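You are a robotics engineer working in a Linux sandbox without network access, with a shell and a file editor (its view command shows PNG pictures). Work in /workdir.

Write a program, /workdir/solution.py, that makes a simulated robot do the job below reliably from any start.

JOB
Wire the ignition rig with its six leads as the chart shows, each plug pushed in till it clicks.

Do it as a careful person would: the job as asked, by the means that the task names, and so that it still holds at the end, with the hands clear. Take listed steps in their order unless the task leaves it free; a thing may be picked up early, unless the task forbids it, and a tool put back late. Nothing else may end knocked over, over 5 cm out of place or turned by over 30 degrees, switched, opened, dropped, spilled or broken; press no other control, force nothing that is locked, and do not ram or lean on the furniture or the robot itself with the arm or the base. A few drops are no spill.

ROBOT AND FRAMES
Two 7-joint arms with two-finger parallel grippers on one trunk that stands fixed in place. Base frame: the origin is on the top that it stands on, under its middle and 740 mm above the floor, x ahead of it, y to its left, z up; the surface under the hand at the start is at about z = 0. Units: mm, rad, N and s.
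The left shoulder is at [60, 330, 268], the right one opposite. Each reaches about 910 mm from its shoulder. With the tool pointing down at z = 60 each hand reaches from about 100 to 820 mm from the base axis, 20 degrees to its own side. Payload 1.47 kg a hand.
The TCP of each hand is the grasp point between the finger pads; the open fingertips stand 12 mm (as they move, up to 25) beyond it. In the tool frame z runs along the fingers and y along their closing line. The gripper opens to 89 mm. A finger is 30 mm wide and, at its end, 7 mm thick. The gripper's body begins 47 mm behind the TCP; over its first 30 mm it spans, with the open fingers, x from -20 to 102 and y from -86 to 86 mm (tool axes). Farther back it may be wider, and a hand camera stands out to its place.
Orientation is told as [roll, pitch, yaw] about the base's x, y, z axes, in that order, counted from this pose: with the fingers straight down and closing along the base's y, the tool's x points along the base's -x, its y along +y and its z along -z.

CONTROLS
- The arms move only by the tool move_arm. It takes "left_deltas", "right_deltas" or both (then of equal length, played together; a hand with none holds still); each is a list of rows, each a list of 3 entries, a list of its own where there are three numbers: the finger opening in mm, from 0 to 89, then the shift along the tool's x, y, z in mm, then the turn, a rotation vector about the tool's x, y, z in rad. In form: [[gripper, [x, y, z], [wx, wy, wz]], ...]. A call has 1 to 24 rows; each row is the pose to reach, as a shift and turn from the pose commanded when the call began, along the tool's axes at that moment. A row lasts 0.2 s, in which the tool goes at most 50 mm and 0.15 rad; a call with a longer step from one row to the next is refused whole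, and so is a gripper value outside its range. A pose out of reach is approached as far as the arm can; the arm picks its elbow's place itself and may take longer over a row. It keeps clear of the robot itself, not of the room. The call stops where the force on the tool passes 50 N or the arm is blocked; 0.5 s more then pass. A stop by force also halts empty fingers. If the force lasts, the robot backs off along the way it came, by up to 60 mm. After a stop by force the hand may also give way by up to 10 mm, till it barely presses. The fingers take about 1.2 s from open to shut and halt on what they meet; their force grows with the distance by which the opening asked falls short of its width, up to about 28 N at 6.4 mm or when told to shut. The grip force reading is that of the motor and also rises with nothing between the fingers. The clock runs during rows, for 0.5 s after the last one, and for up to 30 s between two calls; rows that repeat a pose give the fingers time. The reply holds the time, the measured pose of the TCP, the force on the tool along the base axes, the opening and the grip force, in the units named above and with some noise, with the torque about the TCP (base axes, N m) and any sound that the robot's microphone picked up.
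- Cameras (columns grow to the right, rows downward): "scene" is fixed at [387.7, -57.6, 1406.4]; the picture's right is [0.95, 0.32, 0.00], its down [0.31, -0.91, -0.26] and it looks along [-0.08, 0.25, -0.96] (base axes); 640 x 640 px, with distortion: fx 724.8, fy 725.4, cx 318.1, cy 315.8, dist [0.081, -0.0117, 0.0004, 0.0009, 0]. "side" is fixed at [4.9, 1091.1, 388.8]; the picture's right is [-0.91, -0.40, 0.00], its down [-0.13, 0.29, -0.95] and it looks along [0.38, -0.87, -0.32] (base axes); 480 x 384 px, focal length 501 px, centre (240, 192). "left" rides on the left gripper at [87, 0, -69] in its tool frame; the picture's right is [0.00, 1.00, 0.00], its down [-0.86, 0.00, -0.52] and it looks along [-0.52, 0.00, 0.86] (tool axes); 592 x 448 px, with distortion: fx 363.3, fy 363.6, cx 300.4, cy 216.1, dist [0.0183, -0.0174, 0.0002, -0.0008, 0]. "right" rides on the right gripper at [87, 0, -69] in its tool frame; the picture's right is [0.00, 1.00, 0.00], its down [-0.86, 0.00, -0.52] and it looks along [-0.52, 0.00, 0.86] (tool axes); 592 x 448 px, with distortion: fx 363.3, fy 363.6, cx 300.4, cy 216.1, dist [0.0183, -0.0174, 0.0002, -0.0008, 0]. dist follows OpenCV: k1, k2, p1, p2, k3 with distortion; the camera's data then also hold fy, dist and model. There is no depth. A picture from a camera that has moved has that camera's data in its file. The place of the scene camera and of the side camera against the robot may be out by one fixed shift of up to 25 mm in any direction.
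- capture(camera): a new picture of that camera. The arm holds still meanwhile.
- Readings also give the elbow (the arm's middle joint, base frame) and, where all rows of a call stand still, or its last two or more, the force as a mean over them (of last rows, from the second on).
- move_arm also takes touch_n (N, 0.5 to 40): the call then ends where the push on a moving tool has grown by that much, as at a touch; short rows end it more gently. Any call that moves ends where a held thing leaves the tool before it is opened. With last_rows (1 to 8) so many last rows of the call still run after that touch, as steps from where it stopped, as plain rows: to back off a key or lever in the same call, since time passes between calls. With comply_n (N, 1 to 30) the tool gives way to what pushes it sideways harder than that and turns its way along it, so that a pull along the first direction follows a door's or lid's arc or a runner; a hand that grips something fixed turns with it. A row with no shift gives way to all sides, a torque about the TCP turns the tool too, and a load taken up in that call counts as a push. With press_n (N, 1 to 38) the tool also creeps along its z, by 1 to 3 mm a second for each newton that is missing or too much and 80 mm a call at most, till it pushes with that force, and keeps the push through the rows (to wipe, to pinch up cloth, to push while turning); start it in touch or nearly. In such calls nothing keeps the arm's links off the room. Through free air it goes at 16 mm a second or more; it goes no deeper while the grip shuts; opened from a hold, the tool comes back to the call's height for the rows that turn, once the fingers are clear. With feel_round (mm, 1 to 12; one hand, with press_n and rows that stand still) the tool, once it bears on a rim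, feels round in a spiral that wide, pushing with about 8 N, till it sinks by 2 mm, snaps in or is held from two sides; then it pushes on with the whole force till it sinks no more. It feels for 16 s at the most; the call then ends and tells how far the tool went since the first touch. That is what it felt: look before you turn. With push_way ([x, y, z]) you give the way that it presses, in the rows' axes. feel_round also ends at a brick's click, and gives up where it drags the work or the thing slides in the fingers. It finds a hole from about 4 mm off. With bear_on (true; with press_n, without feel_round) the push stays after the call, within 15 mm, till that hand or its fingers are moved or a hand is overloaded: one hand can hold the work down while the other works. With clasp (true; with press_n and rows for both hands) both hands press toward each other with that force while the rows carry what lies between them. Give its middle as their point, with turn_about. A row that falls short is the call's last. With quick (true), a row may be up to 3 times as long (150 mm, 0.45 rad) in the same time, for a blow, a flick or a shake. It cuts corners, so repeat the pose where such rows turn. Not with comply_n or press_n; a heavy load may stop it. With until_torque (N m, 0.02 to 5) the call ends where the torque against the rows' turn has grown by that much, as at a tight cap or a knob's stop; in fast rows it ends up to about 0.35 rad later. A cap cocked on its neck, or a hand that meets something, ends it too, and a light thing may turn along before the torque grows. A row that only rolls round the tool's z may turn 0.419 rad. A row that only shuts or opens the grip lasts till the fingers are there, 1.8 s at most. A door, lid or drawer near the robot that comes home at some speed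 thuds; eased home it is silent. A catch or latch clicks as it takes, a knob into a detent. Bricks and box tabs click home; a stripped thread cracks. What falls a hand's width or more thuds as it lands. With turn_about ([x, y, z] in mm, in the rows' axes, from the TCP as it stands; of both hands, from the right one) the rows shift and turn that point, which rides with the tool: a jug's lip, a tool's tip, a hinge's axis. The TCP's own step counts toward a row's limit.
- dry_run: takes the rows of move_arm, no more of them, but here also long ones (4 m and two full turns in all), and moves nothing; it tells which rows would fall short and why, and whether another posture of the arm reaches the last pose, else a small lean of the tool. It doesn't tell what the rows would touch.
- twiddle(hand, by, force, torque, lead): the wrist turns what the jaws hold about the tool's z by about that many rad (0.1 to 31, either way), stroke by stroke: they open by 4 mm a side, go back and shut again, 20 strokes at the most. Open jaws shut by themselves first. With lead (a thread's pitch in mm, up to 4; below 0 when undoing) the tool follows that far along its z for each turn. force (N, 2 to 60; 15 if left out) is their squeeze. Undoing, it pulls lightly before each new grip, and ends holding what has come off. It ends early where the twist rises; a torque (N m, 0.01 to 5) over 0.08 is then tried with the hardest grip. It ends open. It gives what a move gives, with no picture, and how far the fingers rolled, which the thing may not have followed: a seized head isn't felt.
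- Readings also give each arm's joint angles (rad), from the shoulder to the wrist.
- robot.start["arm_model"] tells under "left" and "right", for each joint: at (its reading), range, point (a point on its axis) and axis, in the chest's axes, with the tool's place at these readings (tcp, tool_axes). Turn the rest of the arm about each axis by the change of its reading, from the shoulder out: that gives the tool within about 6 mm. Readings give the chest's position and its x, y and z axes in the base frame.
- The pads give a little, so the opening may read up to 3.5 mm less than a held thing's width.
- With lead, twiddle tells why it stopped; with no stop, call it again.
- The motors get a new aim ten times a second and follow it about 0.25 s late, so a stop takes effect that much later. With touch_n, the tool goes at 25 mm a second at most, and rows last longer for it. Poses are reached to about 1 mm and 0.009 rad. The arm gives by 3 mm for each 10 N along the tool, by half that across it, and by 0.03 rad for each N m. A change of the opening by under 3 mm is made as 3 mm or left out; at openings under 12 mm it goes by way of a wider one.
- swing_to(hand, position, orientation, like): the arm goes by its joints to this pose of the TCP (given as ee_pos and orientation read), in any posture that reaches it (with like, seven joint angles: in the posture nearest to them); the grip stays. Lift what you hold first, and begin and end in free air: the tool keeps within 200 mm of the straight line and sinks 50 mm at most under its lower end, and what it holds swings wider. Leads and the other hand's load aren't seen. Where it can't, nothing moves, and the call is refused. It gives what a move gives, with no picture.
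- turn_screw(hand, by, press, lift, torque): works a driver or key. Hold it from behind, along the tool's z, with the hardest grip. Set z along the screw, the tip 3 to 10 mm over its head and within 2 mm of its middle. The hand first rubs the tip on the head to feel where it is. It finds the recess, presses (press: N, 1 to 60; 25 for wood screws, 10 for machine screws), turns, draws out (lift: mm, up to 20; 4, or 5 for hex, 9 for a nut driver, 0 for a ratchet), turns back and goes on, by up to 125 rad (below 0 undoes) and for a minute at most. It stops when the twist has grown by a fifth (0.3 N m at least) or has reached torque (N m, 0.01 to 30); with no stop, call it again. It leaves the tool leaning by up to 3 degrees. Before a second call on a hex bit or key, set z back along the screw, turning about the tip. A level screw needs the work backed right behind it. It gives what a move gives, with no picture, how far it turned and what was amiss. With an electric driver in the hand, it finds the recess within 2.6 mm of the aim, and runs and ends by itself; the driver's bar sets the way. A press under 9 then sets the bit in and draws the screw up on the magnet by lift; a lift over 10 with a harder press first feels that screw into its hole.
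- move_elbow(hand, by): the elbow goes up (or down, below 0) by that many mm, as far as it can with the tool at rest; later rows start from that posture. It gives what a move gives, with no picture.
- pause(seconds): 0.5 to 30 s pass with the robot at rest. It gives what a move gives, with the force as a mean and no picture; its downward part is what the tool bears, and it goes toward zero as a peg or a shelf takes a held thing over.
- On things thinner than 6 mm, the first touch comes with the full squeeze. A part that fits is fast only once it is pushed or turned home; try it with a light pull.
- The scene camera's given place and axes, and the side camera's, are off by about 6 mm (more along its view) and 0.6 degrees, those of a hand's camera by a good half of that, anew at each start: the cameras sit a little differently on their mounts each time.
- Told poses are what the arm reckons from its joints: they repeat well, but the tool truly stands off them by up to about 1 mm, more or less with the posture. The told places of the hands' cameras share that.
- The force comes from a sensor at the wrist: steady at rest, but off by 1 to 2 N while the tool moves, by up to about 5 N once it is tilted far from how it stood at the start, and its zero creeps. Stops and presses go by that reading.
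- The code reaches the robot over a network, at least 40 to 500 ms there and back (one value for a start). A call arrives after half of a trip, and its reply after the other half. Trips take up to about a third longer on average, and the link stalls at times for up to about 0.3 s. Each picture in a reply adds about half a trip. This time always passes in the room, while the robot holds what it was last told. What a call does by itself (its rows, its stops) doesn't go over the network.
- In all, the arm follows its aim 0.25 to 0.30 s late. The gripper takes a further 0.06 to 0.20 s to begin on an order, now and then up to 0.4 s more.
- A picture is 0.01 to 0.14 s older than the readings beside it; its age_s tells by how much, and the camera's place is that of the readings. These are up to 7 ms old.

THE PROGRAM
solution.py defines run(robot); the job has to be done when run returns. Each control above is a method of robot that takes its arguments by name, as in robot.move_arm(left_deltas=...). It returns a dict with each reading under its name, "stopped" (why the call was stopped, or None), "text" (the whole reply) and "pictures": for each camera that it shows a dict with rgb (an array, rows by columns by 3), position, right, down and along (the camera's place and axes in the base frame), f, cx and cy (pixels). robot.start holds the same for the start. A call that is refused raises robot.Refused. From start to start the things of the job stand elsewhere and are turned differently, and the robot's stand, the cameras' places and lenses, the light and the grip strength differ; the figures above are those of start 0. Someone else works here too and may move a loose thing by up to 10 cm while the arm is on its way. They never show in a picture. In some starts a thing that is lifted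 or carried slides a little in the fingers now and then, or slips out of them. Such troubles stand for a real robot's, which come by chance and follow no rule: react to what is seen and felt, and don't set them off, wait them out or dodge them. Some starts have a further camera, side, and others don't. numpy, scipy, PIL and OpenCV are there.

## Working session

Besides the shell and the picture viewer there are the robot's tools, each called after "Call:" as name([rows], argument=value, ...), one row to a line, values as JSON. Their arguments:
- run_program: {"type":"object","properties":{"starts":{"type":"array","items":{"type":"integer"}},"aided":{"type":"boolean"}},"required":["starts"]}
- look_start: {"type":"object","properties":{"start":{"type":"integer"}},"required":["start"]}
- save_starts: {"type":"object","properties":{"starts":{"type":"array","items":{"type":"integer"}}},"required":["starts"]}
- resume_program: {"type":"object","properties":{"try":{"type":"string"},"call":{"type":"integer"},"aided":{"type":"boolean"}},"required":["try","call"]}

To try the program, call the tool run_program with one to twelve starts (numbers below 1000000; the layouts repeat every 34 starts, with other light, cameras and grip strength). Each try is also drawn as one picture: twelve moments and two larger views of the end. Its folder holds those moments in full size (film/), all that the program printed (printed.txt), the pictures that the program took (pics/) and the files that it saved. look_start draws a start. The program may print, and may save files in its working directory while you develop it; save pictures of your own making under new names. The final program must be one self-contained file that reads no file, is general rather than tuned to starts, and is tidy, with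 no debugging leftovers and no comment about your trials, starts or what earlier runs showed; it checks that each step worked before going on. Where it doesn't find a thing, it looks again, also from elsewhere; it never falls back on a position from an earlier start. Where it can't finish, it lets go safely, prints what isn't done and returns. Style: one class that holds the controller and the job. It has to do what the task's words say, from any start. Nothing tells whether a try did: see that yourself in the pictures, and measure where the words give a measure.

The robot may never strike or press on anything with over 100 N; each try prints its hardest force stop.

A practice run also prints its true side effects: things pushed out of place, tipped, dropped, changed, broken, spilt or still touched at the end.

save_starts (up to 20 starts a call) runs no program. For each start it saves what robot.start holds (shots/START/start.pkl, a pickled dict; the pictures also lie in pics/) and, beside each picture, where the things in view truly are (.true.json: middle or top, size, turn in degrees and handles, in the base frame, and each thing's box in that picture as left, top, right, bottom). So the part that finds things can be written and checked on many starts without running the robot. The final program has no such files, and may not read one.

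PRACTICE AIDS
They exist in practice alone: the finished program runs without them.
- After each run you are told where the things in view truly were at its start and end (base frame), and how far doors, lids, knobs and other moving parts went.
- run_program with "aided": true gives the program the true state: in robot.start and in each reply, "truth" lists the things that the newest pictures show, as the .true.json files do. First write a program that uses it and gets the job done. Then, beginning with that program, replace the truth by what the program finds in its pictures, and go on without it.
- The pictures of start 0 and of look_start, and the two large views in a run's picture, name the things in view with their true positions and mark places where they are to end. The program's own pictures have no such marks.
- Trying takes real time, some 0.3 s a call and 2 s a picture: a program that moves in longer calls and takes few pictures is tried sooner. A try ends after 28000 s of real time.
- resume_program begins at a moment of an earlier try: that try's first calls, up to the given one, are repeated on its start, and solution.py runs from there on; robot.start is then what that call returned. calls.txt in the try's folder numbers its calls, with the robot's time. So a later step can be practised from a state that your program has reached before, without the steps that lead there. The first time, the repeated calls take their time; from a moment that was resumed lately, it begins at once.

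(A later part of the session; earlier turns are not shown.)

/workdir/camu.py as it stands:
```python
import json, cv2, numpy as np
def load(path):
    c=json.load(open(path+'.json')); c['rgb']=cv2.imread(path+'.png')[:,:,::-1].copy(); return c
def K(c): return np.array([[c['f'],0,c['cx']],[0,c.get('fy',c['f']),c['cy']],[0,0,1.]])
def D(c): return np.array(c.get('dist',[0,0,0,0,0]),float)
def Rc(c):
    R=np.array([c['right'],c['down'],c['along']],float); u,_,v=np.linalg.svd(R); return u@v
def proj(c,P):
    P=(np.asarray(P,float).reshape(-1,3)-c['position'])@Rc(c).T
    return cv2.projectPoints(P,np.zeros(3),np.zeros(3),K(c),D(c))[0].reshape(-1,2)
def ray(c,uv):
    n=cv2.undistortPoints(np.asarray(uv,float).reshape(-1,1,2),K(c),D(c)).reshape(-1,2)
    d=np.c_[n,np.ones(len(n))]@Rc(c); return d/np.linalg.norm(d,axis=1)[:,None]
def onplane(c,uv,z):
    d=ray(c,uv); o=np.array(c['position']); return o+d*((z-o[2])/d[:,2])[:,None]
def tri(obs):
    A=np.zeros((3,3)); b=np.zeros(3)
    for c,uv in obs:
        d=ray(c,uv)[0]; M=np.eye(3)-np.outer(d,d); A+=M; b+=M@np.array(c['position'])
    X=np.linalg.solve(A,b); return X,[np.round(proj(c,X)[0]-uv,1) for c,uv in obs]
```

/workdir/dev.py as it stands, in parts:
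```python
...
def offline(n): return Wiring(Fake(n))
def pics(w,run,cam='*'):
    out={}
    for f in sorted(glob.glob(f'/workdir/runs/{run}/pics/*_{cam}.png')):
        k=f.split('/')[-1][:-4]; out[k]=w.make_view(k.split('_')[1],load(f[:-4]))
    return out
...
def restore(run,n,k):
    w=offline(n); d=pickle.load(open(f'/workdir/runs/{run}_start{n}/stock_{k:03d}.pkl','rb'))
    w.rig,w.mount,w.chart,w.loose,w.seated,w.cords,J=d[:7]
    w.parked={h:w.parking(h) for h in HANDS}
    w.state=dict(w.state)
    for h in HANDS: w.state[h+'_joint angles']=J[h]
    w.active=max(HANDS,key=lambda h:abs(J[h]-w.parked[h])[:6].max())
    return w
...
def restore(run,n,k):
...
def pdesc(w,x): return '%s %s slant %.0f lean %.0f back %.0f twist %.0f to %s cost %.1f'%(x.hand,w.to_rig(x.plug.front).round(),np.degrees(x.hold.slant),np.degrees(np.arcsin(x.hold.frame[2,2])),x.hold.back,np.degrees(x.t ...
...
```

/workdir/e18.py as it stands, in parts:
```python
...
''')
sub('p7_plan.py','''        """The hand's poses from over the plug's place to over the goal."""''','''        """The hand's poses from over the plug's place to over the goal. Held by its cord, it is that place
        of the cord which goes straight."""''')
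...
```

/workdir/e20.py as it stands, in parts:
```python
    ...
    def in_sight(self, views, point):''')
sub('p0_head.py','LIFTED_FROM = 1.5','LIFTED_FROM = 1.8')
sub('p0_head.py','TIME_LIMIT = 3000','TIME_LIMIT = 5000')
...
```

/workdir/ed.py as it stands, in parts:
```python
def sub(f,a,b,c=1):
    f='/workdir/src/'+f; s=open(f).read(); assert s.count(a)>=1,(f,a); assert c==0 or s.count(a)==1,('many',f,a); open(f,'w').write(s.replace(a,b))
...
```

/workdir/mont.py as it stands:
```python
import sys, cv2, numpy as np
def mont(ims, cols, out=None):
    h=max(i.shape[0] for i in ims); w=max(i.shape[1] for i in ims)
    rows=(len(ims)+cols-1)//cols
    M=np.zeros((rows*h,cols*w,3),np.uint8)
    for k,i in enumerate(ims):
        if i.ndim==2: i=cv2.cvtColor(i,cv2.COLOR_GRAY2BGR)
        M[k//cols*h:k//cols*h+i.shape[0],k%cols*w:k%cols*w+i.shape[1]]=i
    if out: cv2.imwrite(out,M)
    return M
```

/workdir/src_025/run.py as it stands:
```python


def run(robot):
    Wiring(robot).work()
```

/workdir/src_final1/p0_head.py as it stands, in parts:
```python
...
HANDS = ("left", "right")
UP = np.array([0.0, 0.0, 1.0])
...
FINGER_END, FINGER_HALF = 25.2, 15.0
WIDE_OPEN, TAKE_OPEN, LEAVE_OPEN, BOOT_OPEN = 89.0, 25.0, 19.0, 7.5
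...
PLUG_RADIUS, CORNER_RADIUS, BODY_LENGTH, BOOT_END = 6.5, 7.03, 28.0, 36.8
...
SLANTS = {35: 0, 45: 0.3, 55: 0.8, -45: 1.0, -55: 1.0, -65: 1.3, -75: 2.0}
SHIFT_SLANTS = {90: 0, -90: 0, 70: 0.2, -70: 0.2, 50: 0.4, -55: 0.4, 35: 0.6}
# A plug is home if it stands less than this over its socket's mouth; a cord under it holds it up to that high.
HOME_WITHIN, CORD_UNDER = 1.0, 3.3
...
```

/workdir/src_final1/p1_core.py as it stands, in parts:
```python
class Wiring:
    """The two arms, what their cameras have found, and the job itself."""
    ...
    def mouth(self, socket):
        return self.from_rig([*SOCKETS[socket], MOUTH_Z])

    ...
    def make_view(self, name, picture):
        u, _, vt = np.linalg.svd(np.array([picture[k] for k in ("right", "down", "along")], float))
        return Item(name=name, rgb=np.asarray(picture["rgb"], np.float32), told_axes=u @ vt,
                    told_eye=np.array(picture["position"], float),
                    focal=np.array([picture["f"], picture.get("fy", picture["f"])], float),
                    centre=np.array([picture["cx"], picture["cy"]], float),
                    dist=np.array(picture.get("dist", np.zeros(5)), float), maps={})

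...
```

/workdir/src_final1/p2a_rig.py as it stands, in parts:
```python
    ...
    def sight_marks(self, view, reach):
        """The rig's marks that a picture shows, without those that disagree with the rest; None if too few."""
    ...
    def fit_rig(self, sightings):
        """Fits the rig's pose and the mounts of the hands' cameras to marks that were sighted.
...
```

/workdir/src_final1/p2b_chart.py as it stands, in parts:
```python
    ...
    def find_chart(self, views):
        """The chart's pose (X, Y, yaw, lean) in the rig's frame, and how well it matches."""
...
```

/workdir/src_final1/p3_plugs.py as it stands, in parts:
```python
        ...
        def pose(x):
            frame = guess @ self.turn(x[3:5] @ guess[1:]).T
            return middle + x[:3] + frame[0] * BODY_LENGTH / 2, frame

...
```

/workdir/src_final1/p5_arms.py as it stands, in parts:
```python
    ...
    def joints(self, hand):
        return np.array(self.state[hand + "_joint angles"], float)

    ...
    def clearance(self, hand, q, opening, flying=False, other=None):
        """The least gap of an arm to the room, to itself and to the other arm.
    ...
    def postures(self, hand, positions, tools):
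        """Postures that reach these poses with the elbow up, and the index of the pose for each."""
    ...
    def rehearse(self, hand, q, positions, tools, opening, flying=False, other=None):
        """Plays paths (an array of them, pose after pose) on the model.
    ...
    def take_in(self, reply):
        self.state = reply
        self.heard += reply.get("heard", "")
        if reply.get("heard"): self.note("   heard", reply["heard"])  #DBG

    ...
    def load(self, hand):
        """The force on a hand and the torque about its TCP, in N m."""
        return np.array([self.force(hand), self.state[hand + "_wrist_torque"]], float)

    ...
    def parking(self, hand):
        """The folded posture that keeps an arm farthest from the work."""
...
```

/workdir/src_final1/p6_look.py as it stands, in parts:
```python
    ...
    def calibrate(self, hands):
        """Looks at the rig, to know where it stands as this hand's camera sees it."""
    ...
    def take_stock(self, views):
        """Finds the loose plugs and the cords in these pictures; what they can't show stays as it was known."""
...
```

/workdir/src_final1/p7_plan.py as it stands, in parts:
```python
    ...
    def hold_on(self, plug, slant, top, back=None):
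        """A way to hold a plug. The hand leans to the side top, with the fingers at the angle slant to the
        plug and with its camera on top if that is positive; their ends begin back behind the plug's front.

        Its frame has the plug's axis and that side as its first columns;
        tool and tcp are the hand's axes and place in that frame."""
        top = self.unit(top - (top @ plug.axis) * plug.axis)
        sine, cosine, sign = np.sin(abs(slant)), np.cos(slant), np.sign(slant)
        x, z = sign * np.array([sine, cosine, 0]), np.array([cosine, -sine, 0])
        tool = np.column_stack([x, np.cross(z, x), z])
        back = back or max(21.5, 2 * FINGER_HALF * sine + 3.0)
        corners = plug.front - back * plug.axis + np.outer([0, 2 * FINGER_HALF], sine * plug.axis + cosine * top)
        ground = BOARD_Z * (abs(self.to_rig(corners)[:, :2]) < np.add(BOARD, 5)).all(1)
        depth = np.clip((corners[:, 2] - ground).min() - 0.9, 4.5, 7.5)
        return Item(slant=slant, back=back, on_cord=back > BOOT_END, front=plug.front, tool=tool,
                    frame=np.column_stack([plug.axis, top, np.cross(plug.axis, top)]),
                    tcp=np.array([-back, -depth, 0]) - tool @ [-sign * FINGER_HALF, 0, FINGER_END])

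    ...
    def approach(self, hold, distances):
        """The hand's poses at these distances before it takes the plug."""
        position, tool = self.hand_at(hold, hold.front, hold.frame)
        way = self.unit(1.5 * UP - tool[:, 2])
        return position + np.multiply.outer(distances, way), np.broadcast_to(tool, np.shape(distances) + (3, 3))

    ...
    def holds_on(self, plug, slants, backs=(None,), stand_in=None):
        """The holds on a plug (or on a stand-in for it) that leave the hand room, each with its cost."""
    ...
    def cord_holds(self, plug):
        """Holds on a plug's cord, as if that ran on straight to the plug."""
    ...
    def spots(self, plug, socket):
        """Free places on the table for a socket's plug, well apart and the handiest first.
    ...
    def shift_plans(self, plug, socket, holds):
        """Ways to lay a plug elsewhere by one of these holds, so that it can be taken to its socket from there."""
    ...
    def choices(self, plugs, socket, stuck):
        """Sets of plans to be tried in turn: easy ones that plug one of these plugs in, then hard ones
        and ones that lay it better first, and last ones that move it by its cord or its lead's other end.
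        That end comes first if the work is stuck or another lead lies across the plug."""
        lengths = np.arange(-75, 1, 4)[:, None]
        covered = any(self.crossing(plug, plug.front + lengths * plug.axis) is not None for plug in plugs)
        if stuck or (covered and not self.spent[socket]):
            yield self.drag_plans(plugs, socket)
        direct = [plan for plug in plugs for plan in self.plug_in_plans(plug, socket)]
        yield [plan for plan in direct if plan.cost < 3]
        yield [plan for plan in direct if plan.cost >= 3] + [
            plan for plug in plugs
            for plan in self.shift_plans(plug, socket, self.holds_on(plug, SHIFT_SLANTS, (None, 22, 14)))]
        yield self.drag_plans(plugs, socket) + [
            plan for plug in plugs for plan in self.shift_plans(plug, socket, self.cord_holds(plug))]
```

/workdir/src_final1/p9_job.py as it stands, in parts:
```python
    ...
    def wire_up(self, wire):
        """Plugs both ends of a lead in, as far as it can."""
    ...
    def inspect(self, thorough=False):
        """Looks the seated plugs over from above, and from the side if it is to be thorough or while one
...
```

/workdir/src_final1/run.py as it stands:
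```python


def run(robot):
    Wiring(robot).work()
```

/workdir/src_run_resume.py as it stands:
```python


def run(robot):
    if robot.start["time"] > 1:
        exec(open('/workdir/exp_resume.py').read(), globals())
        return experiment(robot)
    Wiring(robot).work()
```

```bash
cd /workdir; cat > t_207.py <<'E'
import dev,pickle,time,numpy as np
from dev import *
def state():
    w=offline(207); w.note=lambda *a:None
    views=[w.make_view(n,p) for n,p in w.robot.start['pictures'].items()]
    w.rig=np.array([410,155,0,-np.pi/4])
    P=pics(w,'028_start207')
    vs=[P[k] for k in ('004_left','006_left','008_left','595_right','597_right','599_right','653_right','655_right','657_right','659_right','661_right','663_right')]
    for reach in (22,6,2):
        s=list(filter(None,(w.sight_marks(v,reach) for v in vs))); w.fit_rig(s)
    w.sightings=s
    print(w.rig,w.mount)
    w.parked={h:w.parking(h) for h in HANDS}
    cv=[P[k] for k in ('011_left','013_left','015_left')]
    sc,w.chart=w.find_chart(cv); print(sc,w.chart)
    w.circuit={a:b for p in (('B','1'),('A','2'),('D','3'),('C','4'),('battery','3V'),('switch','SW')) for a,b in (p,p[::-1])}
    for s in ('A','B','C','D','1','2','3','4','battery','3V'):
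        w.seated[s]=Item(colour='red' if s in('battery','3V') else 'orange',front=w.mouth(s),axis=-UP,tail=w.mouth(s)+np.outer(BOOT_END+6*np.arange(24),UP))
    w.state=dict(w.state)
    for h in HANDS: w.state[h+'_joint angles']=w.parked[h]
    w.active='right'
    import os; os.chdir('/tmp')
    w.shots=0
    for ks in (('483_left','485_left','487_left'),('586_left','588_left','590_left'),('659_right','661_right','663_right')):
        w.take_stock([P[k] for k in ks])
        print(ks,[(p.colour,p.front.round(),p.axis.round(2)) for p in w.loose])
    os.chdir('/workdir')
    return w
if __name__=='__main__':
    w=state()
    pickle.dump((w.rig,w.mount,w.chart,w.loose,w.seated,w.cords,{h:w.joints(h) for h in HANDS},w.circuit,w.failures,w.spent),open('runs/028_start207/stock_001.pkl','wb'))
    plugs=[p for p in w.loose if p.colour=='blue']
    for c in w.cords: print([e.front.round() for e in c.ends],c.score)
    for p in plugs:
        print(p.front, 'holds',[(round(np.degrees(h.slant)),round(h.cost,1)) for h in w.holds_on(p,SLANTS)])
        print('shift',[(round(np.degrees(h.slant)),h.back,round(h.cost,1)) for h in w.holds_on(p,SHIFT_SLANTS,(None,22,14))])
        print('spots',[(s.front.round(),round(s.cost,1)) for s in w.spots(p,'switch')[:6]])
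        for h in w.holds_on(p,SHIFT_SLANTS,(None,22,14))+w.holds_on(p,SLANTS):
            for hand in HANDS:
                q=w.postures(hand,*w.approach(h,np.array([100])))[0]
                if not len(q): print(hand,round(np.degrees(h.slant)),'no posture'); continue
                down=w.approach(h,np.tile([60,30,0,40],(len(q),1)))
                qq,room,gap=w.rehearse(hand,q,*down,TAKE_OPEN,other=w.parked[HANDS[hand=='left']])
                print(hand,round(np.degrees(h.slant)),'start gap',w.clearance(hand,q,TAKE_OPEN,other=w.parked[HANDS[hand=='left']]).round(),'room',room.round(2),'gap',gap.round())
    t=time.time()
    for s in w.choices(plugs,'switch',False): print(len(s),time.time()-t,[pdesc(w,x) for x in s[:3]])
E
python t_207.py
```

```text
[409.74 156.02  -1.71  -0.78] {'left': array([-2.98,  1.62, -2.93,  0.  , -0.  , -0.01]), 'right': array([ 2.17, -1.48, -8.5 ,  0.  , -0.  , -0.  ])}
0.8373789891916353 [180.56  82.75   0.01   0.56]
('483_left', '485_left', '487_left') [('orange', array([ 408., -130.,    6.]), array([0.17, 0.98, 0.  ])), ('blue', array([114.,  59.,   7.]), array([ 0.57,  0.82, -0.  ])), ('blue', array([131.,  28.,   7.]), array([ 0.6,  0.8, -0. ]))]
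('586_left', '588_left', '590_left') [('orange', array([ 347., -197.,    7.]), array([ 0.56, -0.83, -0.  ])), ('blue', array([132.,  28.,   7.]), array([ 0.61,  0.8 , -0.  ])), ('blue', array([114.,  57.,   7.]), array([ 0.59,  0.81, -0.  ]))]
('659_right', '661_right', '663_right') [('orange', array([318.,  37.,  41.]), array([ 0.01,  0.01, -1.  ])), ('blue', array([133.,  29.,   7.]), array([ 0.61,  0.79, -0.  ])), ('blue', array([115.,  58.,   7.]), array([ 0.59,  0.81, -0.  ])), ('orange', array([ 347., -197.,    7.]), array([ 0.56, -0.83, -0.  ]))]
[array([318.,  37.,  41.]), array([359., 186.,  39.])] 0.6969576640431435
[array([388., 107.,  39.]), array([340., 166.,  39.])] 0.6395602295079788
[array([399., 226.,  39.]), array([458., 178.,  39.])] 0.60079299021087
[133.08  29.27   6.5 ] holds [(35, np.float64(0.5)), (45, np.float64(0.8)), (55, np.float64(1.3)), (-55, np.float64(1.5)), (-65, np.float64(1.8)), (-75, np.float64(2.5))]
shift [(90, np.float64(33.0), np.float64(0.5)), (-90, np.float64(33.0), np.float64(0.5)), (70, np.float64(31.19077862357725), np.float64(0.7)), (-70, np.float64(31.19077862357725), np.float64(0.7)), (-55, np.float64(27.574561328669756), np.float64(0.9)), (50, np.float64(25.98133329356934), np.float64(0.9)), (35, 21.5, np.float64(1.1))]
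spots [(array([227., -69.,   6.]), np.float64(1.1)), (array([ 268., -114.,    6.]), np.float64(1.2)), (array([200.,  -8.,   6.]), np.float64(1.4)), (array([164., -43.,   6.]), np.float64(1.6)), (array([ 234., -153.,    6.]), np.float64(1.7)), (array([ 323., -141.,    6.]), np.float64(1.7))]
left 90 start gap [9. 9. 9. 9. 9.] room [0.38 0.38 0.38 0.38 0.43] gap [-11. -11. -11. -11. -11.]
right 90 start gap [9. 9. 9. 9. 9. 9.] room [-1.    0.48  0.48  0.48  0.48  0.51] gap [ -1. -11. -11. -11. -11. -11.]
left -90 start gap [9. 9. 9. 9. 9. 9. 9.] room [0.21 0.38 0.38 0.38 0.38 0.38 0.38] gap [-14. -14. -14. -14. -14. -14. -14.]
right -90 start gap [9. 9. 9. 9. 9.] room [-1.    0.31  0.25  0.38  0.27] gap [ -1. -14. -14. -14. -14.]
left 70 start gap [-4. -4. -4. -9.] room [0.41 0.32 0.24 0.66] gap [-40. -40. -40. -40.]
right 70 start gap [-4. -4. -4. -4. -4. -4. -4.] room [ 0.28  0.24  0.26 -1.   -1.   -1.    0.29] gap [-40. -40. -40.  -1.  -1.  -1. -40.]
left -70 start gap [-4. -4. -4. -4. -4.] room [-1.    0.62  0.63  0.64  0.66] gap [ -1. -42. -42. -42. -42.]
right -70 start gap [-6. -4. -4. -4. -4.] room [ 0.31  0.29 -1.   -1.   -1.  ] gap [-42. -42.  -1.  -1.  -1.]
left -55 start gap [-10. -10. -10. -10. -10.] room [0.4  0.83 0.84 0.86 0.89] gap [-48. -48. -48. -48. -48.]
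right -55 start gap [-10. -10. -10. -10.] room [ 0.21  0.21 -1.    0.2 ] gap [-48. -48.  -1. -48.]
left 50 start gap [-13. -13. -13. -13.] room [0.38 0.14 0.21 0.03] gap [-48. -48. -48. -48.]
right 50 start gap [-13. -13. -13. -13. -13.] room [ 0.18 -1.    0.2   0.17  0.38] gap [-48.  -1. -48. -48. -48.]
left 35 start gap [-49. -18.] room [0.39 0.08] gap [-62. -47.]
right 35 start gap [-18.] room [0.13] gap [-47.]
left 35 start gap [-49. -18.] room [0.39 0.08] gap [-62. -47.]
right 35 start gap [-18.] room [0.13] gap [-47.]
left 45 start gap [-18. -15. -15.] room [0.38 0.11 0.  ] gap [-50. -50. -50.]
right 45 start gap [-15. -15. -15. -15.] room [ 0.15  0.13 -1.    0.13] gap [-50. -50.  -1. -50.]
left 55 start gap [-10. -10. -10. -10.] room [ 0.38  0.24  0.17 -1.  ] gap [-47. -47. -47.  -1.]
right 55 start gap [-10. -10. -10. -10. -10.] room [ 0.21  0.21  0.21  0.21 -1.  ] gap [-47. -47. -47. -47.  -1.]
left -55 start gap [-10. -10. -10. -10. -10.] room [0.4  0.83 0.84 0.86 0.89] gap [-48. -48. -48. -48. -48.]
right -55 start gap [-10. -10. -10. -10.] room [ 0.21  0.21 -1.    0.2 ] gap [-48. -48.  -1. -48.]
left -65 start gap [-6. -6. -6. -6. -6.] room [0.19 0.69 0.7  0.71 0.73] gap [-45. -45. -45. -45. -45.]
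right -65 start gap [-6. -6. -6. -6. -6.] room [ 0.26 -1.   -1.   -1.   -1.  ] gap [-45.  -1.  -1.  -1.  -1.]
left -75 start gap [-1. -1. -1. -1. -1. -1.] room [-1.    0.56  0.56  0.56  0.57  0.58] gap [ -1. -37. -37. -37. -37. -37.]
right -75 start gap [-1. -1. -1. -1. -1.] room [ 0.33  0.3  -1.    0.28 -1.  ] gap [-37. -37.  -1. -37.  -1.]
[114.53  57.73   6.5 ] holds [(35, np.float64(0.9)), (45, np.float64(1.2)), (55, np.float64(1.4)), (-55, np.float64(1.6)), (-65, np.float64(1.8)), (-75, np.float64(2.5))]
shift [(90, np.float64(33.0), np.float64(0.5)), (-90, np.float64(33.0), np.float64(0.5)), (70, np.float64(31.19077862357725), np.float64(0.7)), (-70, np.float64(31.19077862357725), np.float64(0.7)), (-55, np.float64(27.574561328669756), np.float64(1.0)), (50, np.float64(25.98133329356934), np.float64(1.2)), (35, 21.5, np.float64(1.5))]
spots [(array([211., -54.,   6.]), np.float64(1.1)), (array([ 251., -100.,    6.]), np.float64(1.2)), (array([ 288., -145.,    6.]), np.float64(1.4)), (array([178., -94.,   6.]), np.float64(1.6)), (array([185.,   8.,   6.]), np.float64(1.8)), (array([ 217., -140.,    6.]), np.float64(1.8))]
left 90 start gap [11. 11. 11. 11. 11. 11. 11.] room [0.28 0.27 0.27 0.27 0.27 0.35 0.28] gap [-27. -27. -27. -27. -27. -27. -27.]
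right 90 start gap [11. 11. 11. 11. 11.] room [0.57 0.56 0.57 0.57 0.58] gap [-27. -27. -27. -27. -27.]
left -90 start gap [11. 11. 11. 11. 11. 11.] room [0.33 0.29 0.27 0.27 0.27 0.29] gap [-31. -31. -31. -31. -31. -31.]
right -90 start gap [11. 11. 11. 11.] room [-1.    0.2   0.41  0.37] gap [ -1. -31. -31. -31.]
left 70 start gap [ -5.  -5.  -5. -15.] room [0.31 0.31 0.28 0.58] gap [-46. -46. -46. -46.]
right 70 start gap [-5. -5. -5. -5. -5. -5.] room [ 0.35  0.33 -1.   -1.   -1.    0.36] gap [-46. -46.  -1.  -1.  -1. -46.]
left -70 start gap [-5. -5. -5. -5. -5. -5.] room [-1.    0.52  0.53  0.54  0.54 -1.  ] gap [ -1. -49. -49. -49. -49.  -1.]
right -70 start gap [-5. -5. -5. -5. -5.] room [ 0.37  0.32 -1.   -1.   -1.  ] gap [-49. -49.  -1.  -1.  -1.]
left -55 start gap [-15. -15. -15. -15. -15. -15.] room [0.2  0.74 0.75 0.75 0.76 0.79] gap [-67. -67. -67. -67. -67. -67.]
right -55 start gap [-15. -15. -15. -15. -15.] room [ 0.3   0.31  0.3  -1.    0.13] gap [-67. -67. -67.  -1. -67.]
left 50 start gap [-19. -19. -19.] room [0.31 0.16 0.07] gap [-66. -66. -66.]
right 50 start gap [-19. -19. -19. -19. -19. -19. -19. -20.] room [ 0.28  0.09  0.3  -1.    0.13  0.15 -1.    0.17] gap [-66. -66. -66.  -1. -66. -66.  -1. -66.]
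left 35 start gap [-43. -32. -32.] room [0.33 0.11 0.  ] gap [-61. -60. -60.]
right 35 start gap [-32. -32. -32. -32. -32. -32.] room [0.05 0.11 0.12 0.2  0.17 0.15] gap [-60. -60. -60. -60. -60. -60.]
left 35 start gap [-43. -32. -32.] room [0.33 0.11 0.  ] gap [-61. -60. -60.]
right 35 start gap [-32. -32. -32. -32. -32. -32.] room [0.05 0.11 0.12 0.2  0.17 0.15] gap [-60. -60. -60. -60. -60. -60.]
left 45 start gap [-27. -24. -24.] room [0.31 0.14 0.04] gap [-65. -65. -65.]
right 45 start gap [-24. -24. -24. -24. -24. -24.] room [0.24 0.27 0.3  0.15 0.27 0.13] gap [-65. -65. -65. -65. -65. -65.]
left 55 start gap [-15. -15. -15. -15. -51.] room [ 0.3   0.19  0.11 -1.    0.78] gap [-66. -66. -66.  -1. -66.]
right 55 start gap [-15. -15. -15. -15. -15. -15. -15. -15.] room [ 0.31  0.28  0.31  0.3   0.17  0.14 -1.    0.43] gap [-66. -66. -66. -66. -66. -66.  -1. -66.]
left -55 start gap [-15. -15. -15. -15. -15. -15.] room [0.2  0.74 0.75 0.75 0.76 0.79] gap [-67. -67. -67. -67. -67. -67.]
right -55 start gap [-15. -15. -15. -15. -15.] room [ 0.3   0.31  0.3  -1.    0.13] gap [-67. -67. -67.  -1. -67.]
left -65 start gap [-8. -8. -8. -8. -8. -8.] room [-1.    0.6   0.58  0.61  0.61 -1.  ] gap [ -1. -57. -57. -57. -57.  -1.]
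right -65 start gap [-8. -8. -8. -8.] room [ 0.35  0.29 -1.   -1.  ] gap [-57. -57.  -1.  -1.]
left -75 start gap [-1. -1. -1. -1. -1.] room [-1.    0.47  0.47  0.47 -1.  ] gap [ -1. -40. -40. -40.  -1.]
right -75 start gap [-1. -1. -1. -1.] room [ 0.4   0.38  0.37 -1.  ] gap [-40. -40. -40.  -1.]
0 0.5280916690826416 []
0 3.8008639812469482 []
0 9.996039628982544 []
```

```bash
cd /workdir; cat ed.py; python - <<'E'
from ed import *
sub('p7_plan.py','''        plug and with its camera on top if that is positive; their ends begin back behind the plug's front.
''','''        plug and with its camera on top if that is positive; their ends begin back behind the plug's front.
        With a slant of over a right angle, the hand comes from the pin's side.
''')
sub('p7_plan.py','''        corners = plug.front - back * plug.axis + np.outer([0, 2 * FINGER_HALF], sine * plug.axis + cosine * top)
''','''        heel = max(-2 * FINGER_HALF * cosine, 0)
        corners = np.outer([0, 2 * FINGER_HALF], sine * plug.axis + cosine * top)
        corners += plug.front - back * plug.axis + heel * top
''')
sub('p7_plan.py','tcp=np.array([-back, -depth, 0])','tcp=np.array([-back, heel - depth, 0])')
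sub('p7_plan.py','''        and ones that lay it better first, and last ones that move it by its cord or its lead's other end.
        That end comes first if the work is stuck or another lead lies across the plug."""''','''        and ones that lay it better first, and last ones that move it from its pin's side, by its cord or by its
        lead's other end. That end comes first if the work is stuck or another lead lies across the plug."""''')
sub('p7_plan.py','''            plan for plug in plugs for plan in self.shift_plans(plug, socket, self.cord_holds(plug))]''','''            plan for plug in plugs for holds in (self.holds_on(plug, FRONT_SLANTS, (36,)), self.cord_holds(plug))
            for plan in self.shift_plans(plug, socket, holds)]''')
sub('p0_head.py','''# A plug is home if''','''FRONT_SLANTS = {105: 0, -105: 0, 120: 0.2, -120: 0.2, 135: 0.6, -135: 0.6}
# A plug is home if''')
E
cat > t_207b.py <<'E'
from dev import *
w=restore('028',207,1); w.note=lambda *a:None
w.loose=[p for p in w.loose if p.colour=='blue']
plugs=w.loose
for p in plugs:
    for h in w.holds_on(p,FRONT_SLANTS,(36,)):
        pos,tool=w.approach(h,0)
        print(p.front,round(np.degrees(h.slant)),round(h.cost,2),'corners',[((pos+tool@[s*15,0,FINGER_END]-p.front)@h.frame).round(1) for s in(-1,1)])
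        for hand in HANDS:
            q=w.postures(hand,*w.approach(h,np.array([100])))[0]
            if not len(q): print(hand,'no posture'); continue
            down=w.approach(h,np.tile([60,30,0,40],(len(q),1)))
            qq,room,gap=w.rehearse(hand,q,*down,TAKE_OPEN,other=w.parked[HANDS[hand=='left']])
            print('   ',hand,'start gap',w.clearance(hand,q,TAKE_OPEN,other=w.parked[HANDS[hand=='left']]).round(),'room',room.round(2),'gap',gap.round())
t=time.time()
for s in w.choices(plugs,'switch',False):
    print(len(s),time.time()-t)
    for x in sorted(s,key=lambda x:x.cost)[:8]: print('   ',pdesc(w,x))
E
python t_207b.py
```

```text
def sub(f,a,b,c=1):
    f='/workdir/src/'+f; s=open(f).read(); assert s.count(a)>=1,(f,a); assert c==0 or s.count(a)==1,('many',f,a); open(f,'w').write(s.replace(a,b))
def cut(f,a,b,new):
    """replace from the start of a up to (not including) b; b None = to the end"""
    f='/workdir/src/'+f; s=open(f).read(); i=s.index(a); j=len(s) if b is None else s.index(b,i+1); open(f,'w').write(s[:i]+new+s[j:])
[133.08  29.27   6.5 ] -105 0.49 corners [array([-7. , -5.6,  0. ]), array([-36. ,   2.2,  -0. ])]
    left start gap [18. 18. 18. 18. 18. 18.] room [0.32 0.26 0.24 0.25 0.26 0.31] gap [-6. -6. -6. -6. -6. -6.]
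    right start gap [18. 18. 18. 18.] room [-1.    0.04  0.2   0.26] gap [-1. -6. -6. -6.]
[133.08  29.27   6.5 ] 105 0.54 corners [array([-36. ,   2.2,  -0. ]), array([-7. , -5.6,  0. ])]
    left start gap [18. 18. 18. 18.] room [0.24 0.26 0.27 0.33] gap [8. 8. 8. 8.]
    right start gap [18. 18. 18. 18. 18. 18.] room [0.54 0.71 0.71 0.7  0.7  0.71] gap [8. 8. 8. 8. 8. 8.]
[133.08  29.27   6.5 ] -120 0.73 corners [array([-10. ,  -5.6,   0. ]), array([-36. ,   9.4,   0. ])]
    left start gap [29. 29. 29. 29. 29. 29. 29. 29. 29.] room [ 0.45  0.18  0.46  0.15 -1.    0.23  0.22  0.25  0.26] gap [ 7.  7.  7.  7. -1.  7.  7.  7.  7.]
    right start gap [29. 29.] room [0.13 0.27] gap [7. 7.]
[133.08  29.27   6.5 ] -135 1.81 corners [array([-14.8,  -5.6,  -0. ]), array([-36. ,  15.6,  -0. ])]
    left start gap [39. 39. 33. 39. 34. 39. 39. 39.] room [ 0.15  0.43  0.12 -1.    0.13  0.22  0.22  0.23] gap [28. 17. 28. -1. 28. 28. 28. 28.]
    right start gap [39. 39.] room [0.09 0.3 ] gap [28. 28.]
[114.53  57.73   6.5 ] 105 0.49 corners [array([-36. ,   2.2,   0. ]), array([-7. , -5.6, -0. ])]
    left start gap [21. 21. 21. 21. 21.] room [0.13 0.13 0.14 0.16 0.23] gap [2. 2. 2. 2. 2.]
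    right start gap [21. 21. 21. 21. 21.] room [0.62 0.8  0.79 0.79 0.8 ] gap [2. 2. 2. 2. 2.]
[114.53  57.73   6.5 ] -105 0.49 corners [array([-7. , -5.6, -0. ]), array([-36. ,   2.2,   0. ])]
    left start gap [21. 21. 21. 21. 21. 21. 21.] room [ 0.23  0.14  0.13 -1.   -1.    0.14  0.21] gap [-29. -29. -29.  -1.  -1. -29. -29.]
    right start gap [21. 21. 21.] room [0.05 0.23 0.32] gap [-29. -29. -29.]
[114.53  57.73   6.5 ] 120 0.69 corners [array([-36. ,   9.4,  -0. ]), array([-10. ,  -5.6,   0. ])]
    left start gap [27. 33.] room [0.1  0.14] gap [25. 28.]
    right start gap [33. 33. 33. 33.] room [1.06 1.07 1.05 1.05] gap [28. 28. 28. 28.]
[114.53  57.73   6.5 ] -120 0.69 corners [array([-10. ,  -5.6,   0. ]), array([-36. ,   9.4,  -0. ])]
    left start gap [33. 23. 23. 33. 33.] room [ 0.14 -1.    0.08  0.12  0.13] gap [-3. -1. -3. -3. -3.]
    right start gap [33. 33. 33.] room [0.   0.15 0.32] gap [-1. -3. -3.]
[114.53  57.73   6.5 ] -135 1.15 corners [array([-14.8,  -5.6,   0. ]), array([-36. ,  15.6,   0. ])]
    left start gap [23. 26.] room [0.1 0.1] gap [26. 26.]
    right start gap [30. 30.] room [0.12 0.34] gap [26. 26.]
0 0.6089541912078857
0 4.389307975769043
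104 32.61484622955322
    right [-140. -278.    8.] slant 120 lean 0 back 36 twist -55 to  [ 126. -299.   10.] az 44 pitch -0 cost 5.1
    right [-140. -278.    8.] slant 120 lean 0 back 36 twist -60 to  [ 179. -277.   10.] az 39 pitch -0 cost 5.3
    left [-140. -278.    8.] slant 120 lean 0 back 36 twist -55 to  [ 126. -299.   10.] az 44 pitch -0 cost 5.4
    right [-140. -278.    8.] slant 120 lean 0 back 36 twist -26 to  [ 126. -299.   10.] az 44 pitch -0 cost 5.5
    right [-140. -278.    8.] slant 120 lean 0 back 36 twist -22 to  [ 125. -248.   10.] az 48 pitch -0 cost 5.5
    left [-140. -278.    8.] slant 120 lean 0 back 36 twist -60 to  [ 179. -277.   10.] az 39 pitch -0 cost 5.7
    right [-140. -278.    8.] slant 120 lean 0 back 36 twist -80 to  [ 125. -248.   10.] az 48 pitch -0 cost 5.7
    left [-140. -278.    8.] slant 120 lean 0 back 36 twist -26 to  [ 126. -299.   10.] az 44 pitch -0 cost 5.9
```

```bash
cd /workdir; cat exp_resume.py; cat build.py
```

```text
exec(open('/workdir/exp_base.py').read(),globals())
def experiment(robot):
    w=revive(robot,*which(robot))
    w.wire_up(('orange','A','2'))
    print(' '*3000)
import glob,sys,re
s=''.join(open(f).read() for f in sorted(glob.glob('/workdir/src/p*.py')))
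if len(sys.argv)>1 and sys.argv[1]!='final': s+=open(sys.argv[1]).read()
else: s+=open('/workdir/src/run.py').read()
if 'final' in sys.argv: s=''.join(l for l in s.splitlines(True) if '#DBG' not in l)
open('/workdir/solution.py','w').write(s); compile(s,'s','exec'); print(len(s.splitlines()),'lines')
```

```bash
cd /workdir; cat exp_base.py; cat > exp_resume.py <<'E'
import pickle
def experiment(robot):
    start0=pickle.load(open('/workdir/shots/207/start.pkl','rb'))
    now=robot.start
    class R:
        Refused=robot.Refused
        start=start0
        def __getattr__(s,k): return getattr(robot,k)
    w=Wiring(R())
    w.take_in(robot.pause(seconds=0.5))
    w.aim={h:w.pose(h) for h in HANDS}
    d=pickle.load(open('/workdir/runs/028_start207/stock_001.pkl','rb'))
    w.rig,w.mount,w.chart,w.loose,w.seated,w.cords,J,w.circuit=d[:8]
    w.loose=[]; w.cords=[]; w.parked=J; w.active='right'
    w.sightings=[]
    w.calibrate(['left']); w.calibrate(['right'])
    w.wire_up(('blue','switch','SW'))
    w.inspect(thorough=True)
    print(w.seated.keys())
    print(' '*3000)
E
python build.py src_run_resume.py
```

```text
import pickle,os,glob,json
def revive(robot,run,n,k,cls=None):
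    class R:
        start=pickle.load(open(f'/workdir/shots/{n}/start.pkl','rb'))
        def __getattr__(s,a): return getattr(robot,a)
    w=(cls or Wiring)(R()); d=pickle.load(open(f'/workdir/runs/{run}_start{n}/stock_{k:03d}.pkl','rb'))
    w.rig,w.mount,w.chart,w.loose,w.seated,w.cords,J,w.circuit,w.failures,w.spent=d[:10]
    w.parked={h:w.parking(h) for h in HANDS}
    w.state=robot.pause(seconds=0.5); w.aim={h:w.pose(h) for h in HANDS}
    w.active=max(HANDS,key=lambda h:abs(w.joints(h)-w.parked[h])[:6].max())
    w.calibrated=lambda hand:30
    return w
def which(robot):
    n=int(os.getcwd().split('start')[-1].split('_')[0].split('/')[0])
    best=None
    for d in sorted(glob.glob(f'/workdir/runs/*_start{n}')):
        run=d.split('/')[-1].split('_')[0]
        if not os.path.exists(d+'/calls.txt') or run<'010' or os.path.samefile(d,os.getcwd()): continue
        caps=[float(l.split()[1]) for l in open(d+'/calls.txt') if l[0].isdigit() and 'capture' in l]
        for f in glob.glob(d+'/stock*'):
            k=int(f[-7:-4])
            if k>len(caps): continue
            dt=abs(caps[k-1]-robot.start['time'])
            if best is None or dt<best[0]: best=dt,run,n,k
    print('revive',best); return best[1:]
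2095 lines
```

Call:
resume_program(try="028_start207", call=594)

```text
start 207: the program ran to its end; ended at 1463 s after 186 calls; force stops 0; side effects: none; picture: runs/030_start207/film.png
truly, at the start (base frame, mm): spark lead middle [695.0, 436.0, 2.0]; orange plug middle [619.0, 358.0, 7.0], turned -145.0 degrees; orange plug middle [654.0, 335.0, 7.0], turned -124.0 degrees; spark lead middle [749.0, 331.0, 2.0]; orange plug middle [671.0, 255.0, 7.0], turned -147.0 degrees; orange plug middle [705.0, 231.0, 7.0], turned -126.0 degrees; spark lead middle [108.0, -101.0, 3.0]; orange plug middle [200.0, -43.0, 7.0], turned -169.0 degrees; orange plug middle [215.0, -82.0, 7.0], turned 154.0 degrees; spark lead middle [409.0, -251.0, 2.0]; orange plug middle [407.0, -141.0, 7.0], turned -125.0 degrees; orange plug middle [448.0, -149.0, 7.0], turned -97.0 degrees; red lead middle [614.0, 464.0, 2.0]; red plug middle [536.0, 391.0, 7.0], turned -171.0 degrees; red plug middle [570.0, 367.0, 7.0], turned -129.0 degrees; blue lead middle [98.0, -44.0, 3.0]
truly, at the end (base frame, mm): spark lead middle [395.0, 171.0, 61.0]; orange plug middle [459.0, 177.0, 52.0], turned -122.0 degrees; orange plug middle [400.0, 225.0, 52.0], turned 28.0 degrees; spark lead middle [447.0, 242.0, 62.0]; orange plug middle [530.0, 248.0, 52.0], turned 65.0 degrees; orange plug middle [380.0, 205.0, 52.0], turned -61.0 degrees; spark lead middle [351.0, 149.0, 68.0]; orange plug middle [340.0, 166.0, 52.0], turned 97.0 degrees; orange plug middle [388.0, 107.0, 52.0], turned 154.0 degrees; spark lead middle [393.0, 116.0, 105.0]; orange plug middle [318.0, 36.0, 52.0], turned 24.0 degrees; orange plug middle [360.0, 186.0, 52.0], turned 93.0 degrees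; red lead middle [486.0, 235.0, 116.0]; red plug middle [488.0, 301.0, 54.0], turned -125.0 degrees; red plug middle [419.0, 246.0, 54.0], turned -119.0 degrees; blue lead middle [333.0, 74.0, 103.0]
```

```bash
cd /workdir; grep -E "plan|RESULT|width|heard|GONE|RESEAT|dict_keys|ODD|CAUGHT|AGAIN" runs/030_start207/printed.txt | cut -c1-200; python build.py final; python lint.py | tail -6; diff solution.py solution_final1.py; nproc; uptime; ls -l --time-style=full-iso runs/028_start2*/film.png | cut -c30-
```

```text
1146.9 plan right blue [-140. -278.    7.] to [ 134. -311.    9.] slant 120 lean 0 twist -77 back 36 height 50 cost 4.4 (hold 0.7)
1192.8    width 13.2 28.2
1205.8 RESULT None True 13.2
1227.5 plan right blue [ 134. -312.    7.] to switch slant 45 lean 0 twist 50 back 24 height 110 cost 1.5 (hold 0.8)
1249.9    width 12.9 27.7
1282.8    heard snap
1284.7 RESULT switch True 12.9
1291.7    CAUGHT 0 0 0 [301.5  97.9 134.2]
1295.3    CAUGHT -40 0 0 [300.6  96.8 135.3]
1299.9    CAUGHT 0 40 0 [321.1 108.5 122.5]
1319.5 plan right blue [-103. -279.    7.] to SW slant 45 lean 0 twist 50 back 24 height 110 cost 3.4 (hold 2.2)
1344.2    width 12.9 27.7
1376.9    heard snap
1378.7 RESULT SW True 13.2
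dict_keys(['A', 'B', 'C', '1', '2', '3', '4', 'battery', '3V', 'switch', 'SW'])
2045 lines
undefined x top
undefined s top
undefined y top
undefined z top
undefined r top
long lines []
70d69
< FRONT_SLANTS = {105: 0, -105: 0, 120: 0.2, -120: 0.2, 135: 0.6, -135: 0.6}
1243d1241
<         With a slant of over a right angle, the hand comes from the pin's side.
1252,1254c1250
<         heel = max(-2 * FINGER_HALF * cosine, 0)
<         corners = np.outer([0, 2 * FINGER_HALF], sine * plug.axis + cosine * top)
<         corners += plug.front - back * plug.axis + heel * top
---
>         corners = plug.front - back * plug.axis + np.outer([0, 2 * FINGER_HALF], sine * plug.axis + cosine * top)
1259c1255
<                     tcp=np.array([-back, heel - depth, 0]) - tool @ [-sign * FINGER_HALF, 0, FINGER_END])
---
>                     tcp=np.array([-back, -depth, 0]) - tool @ [-sign * FINGER_HALF, 0, FINGER_END])
1509,1510c1505,1506
<         and ones that lay it better first, and last ones that move it from its pin's side, by its cord or by its
<         lead's other end. That end comes first if the work is stuck or another lead lies across the plug."""
---
>         and ones that lay it better first, and last ones that move it by its cord or its lead's other end.
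>         That end comes first if the work is stuck or another lead lies across the plug."""
1521,1522c1517
<             plan for plug in plugs for holds in (self.holds_on(plug, FRONT_SLANTS, (36,)), self.cord_holds(plug))
<             for plan in self.shift_plans(plug, socket, holds)]
---
>             plan for plug in plugs for plan in self.shift_plans(plug, socket, self.cord_holds(plug))]
2
 11:58:26 up 21:02,  0 users,  load average: 0.08, 0.07, 0.04
403 1970-01-01 00:00:00.000000000 +0000 runs/028_start200/film.png
102 1970-01-01 00:00:00.000000000 +0000 runs/028_start201/film.png
122 1970-01-01 00:00:00.000000000 +0000 runs/028_start202/film.png
590 1970-01-01 00:00:00.000000000 +0000 runs/028_start203/film.png
803 1970-01-01 00:00:00.000000000 +0000 runs/028_start204/film.png
394 1970-01-01 00:00:00.000000000 +0000 runs/028_start205/film.png
684 1970-01-01 00:00:00.000000000 +0000 runs/028_start206/film.png
854 1970-01-01 00:00:00.000000000 +0000 runs/028_start207/film.png
150 1970-01-01 00:00:00.000000000 +0000 runs/028_start208/film.png
805 1970-01-01 00:00:00.000000000 +0000 runs/028_start209/film.png
357 1970-01-01 00:00:00.000000000 +0000 runs/028_start210/film.png
643 1970-01-01 00:00:00.000000000 +0000 runs/028_start211/film.png
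```

```bash
cd /workdir; cp -r src src_final2; cp solution.py solution_final2.py; grep -c "DBG\|/workdir\|pickle\|open(" solution.py; tail -5 solution.py
```

```text
0
                print(f"Not done: the {colour} lead from {first} to {second}.")


def run(robot):
    Wiring(robot).work()
```

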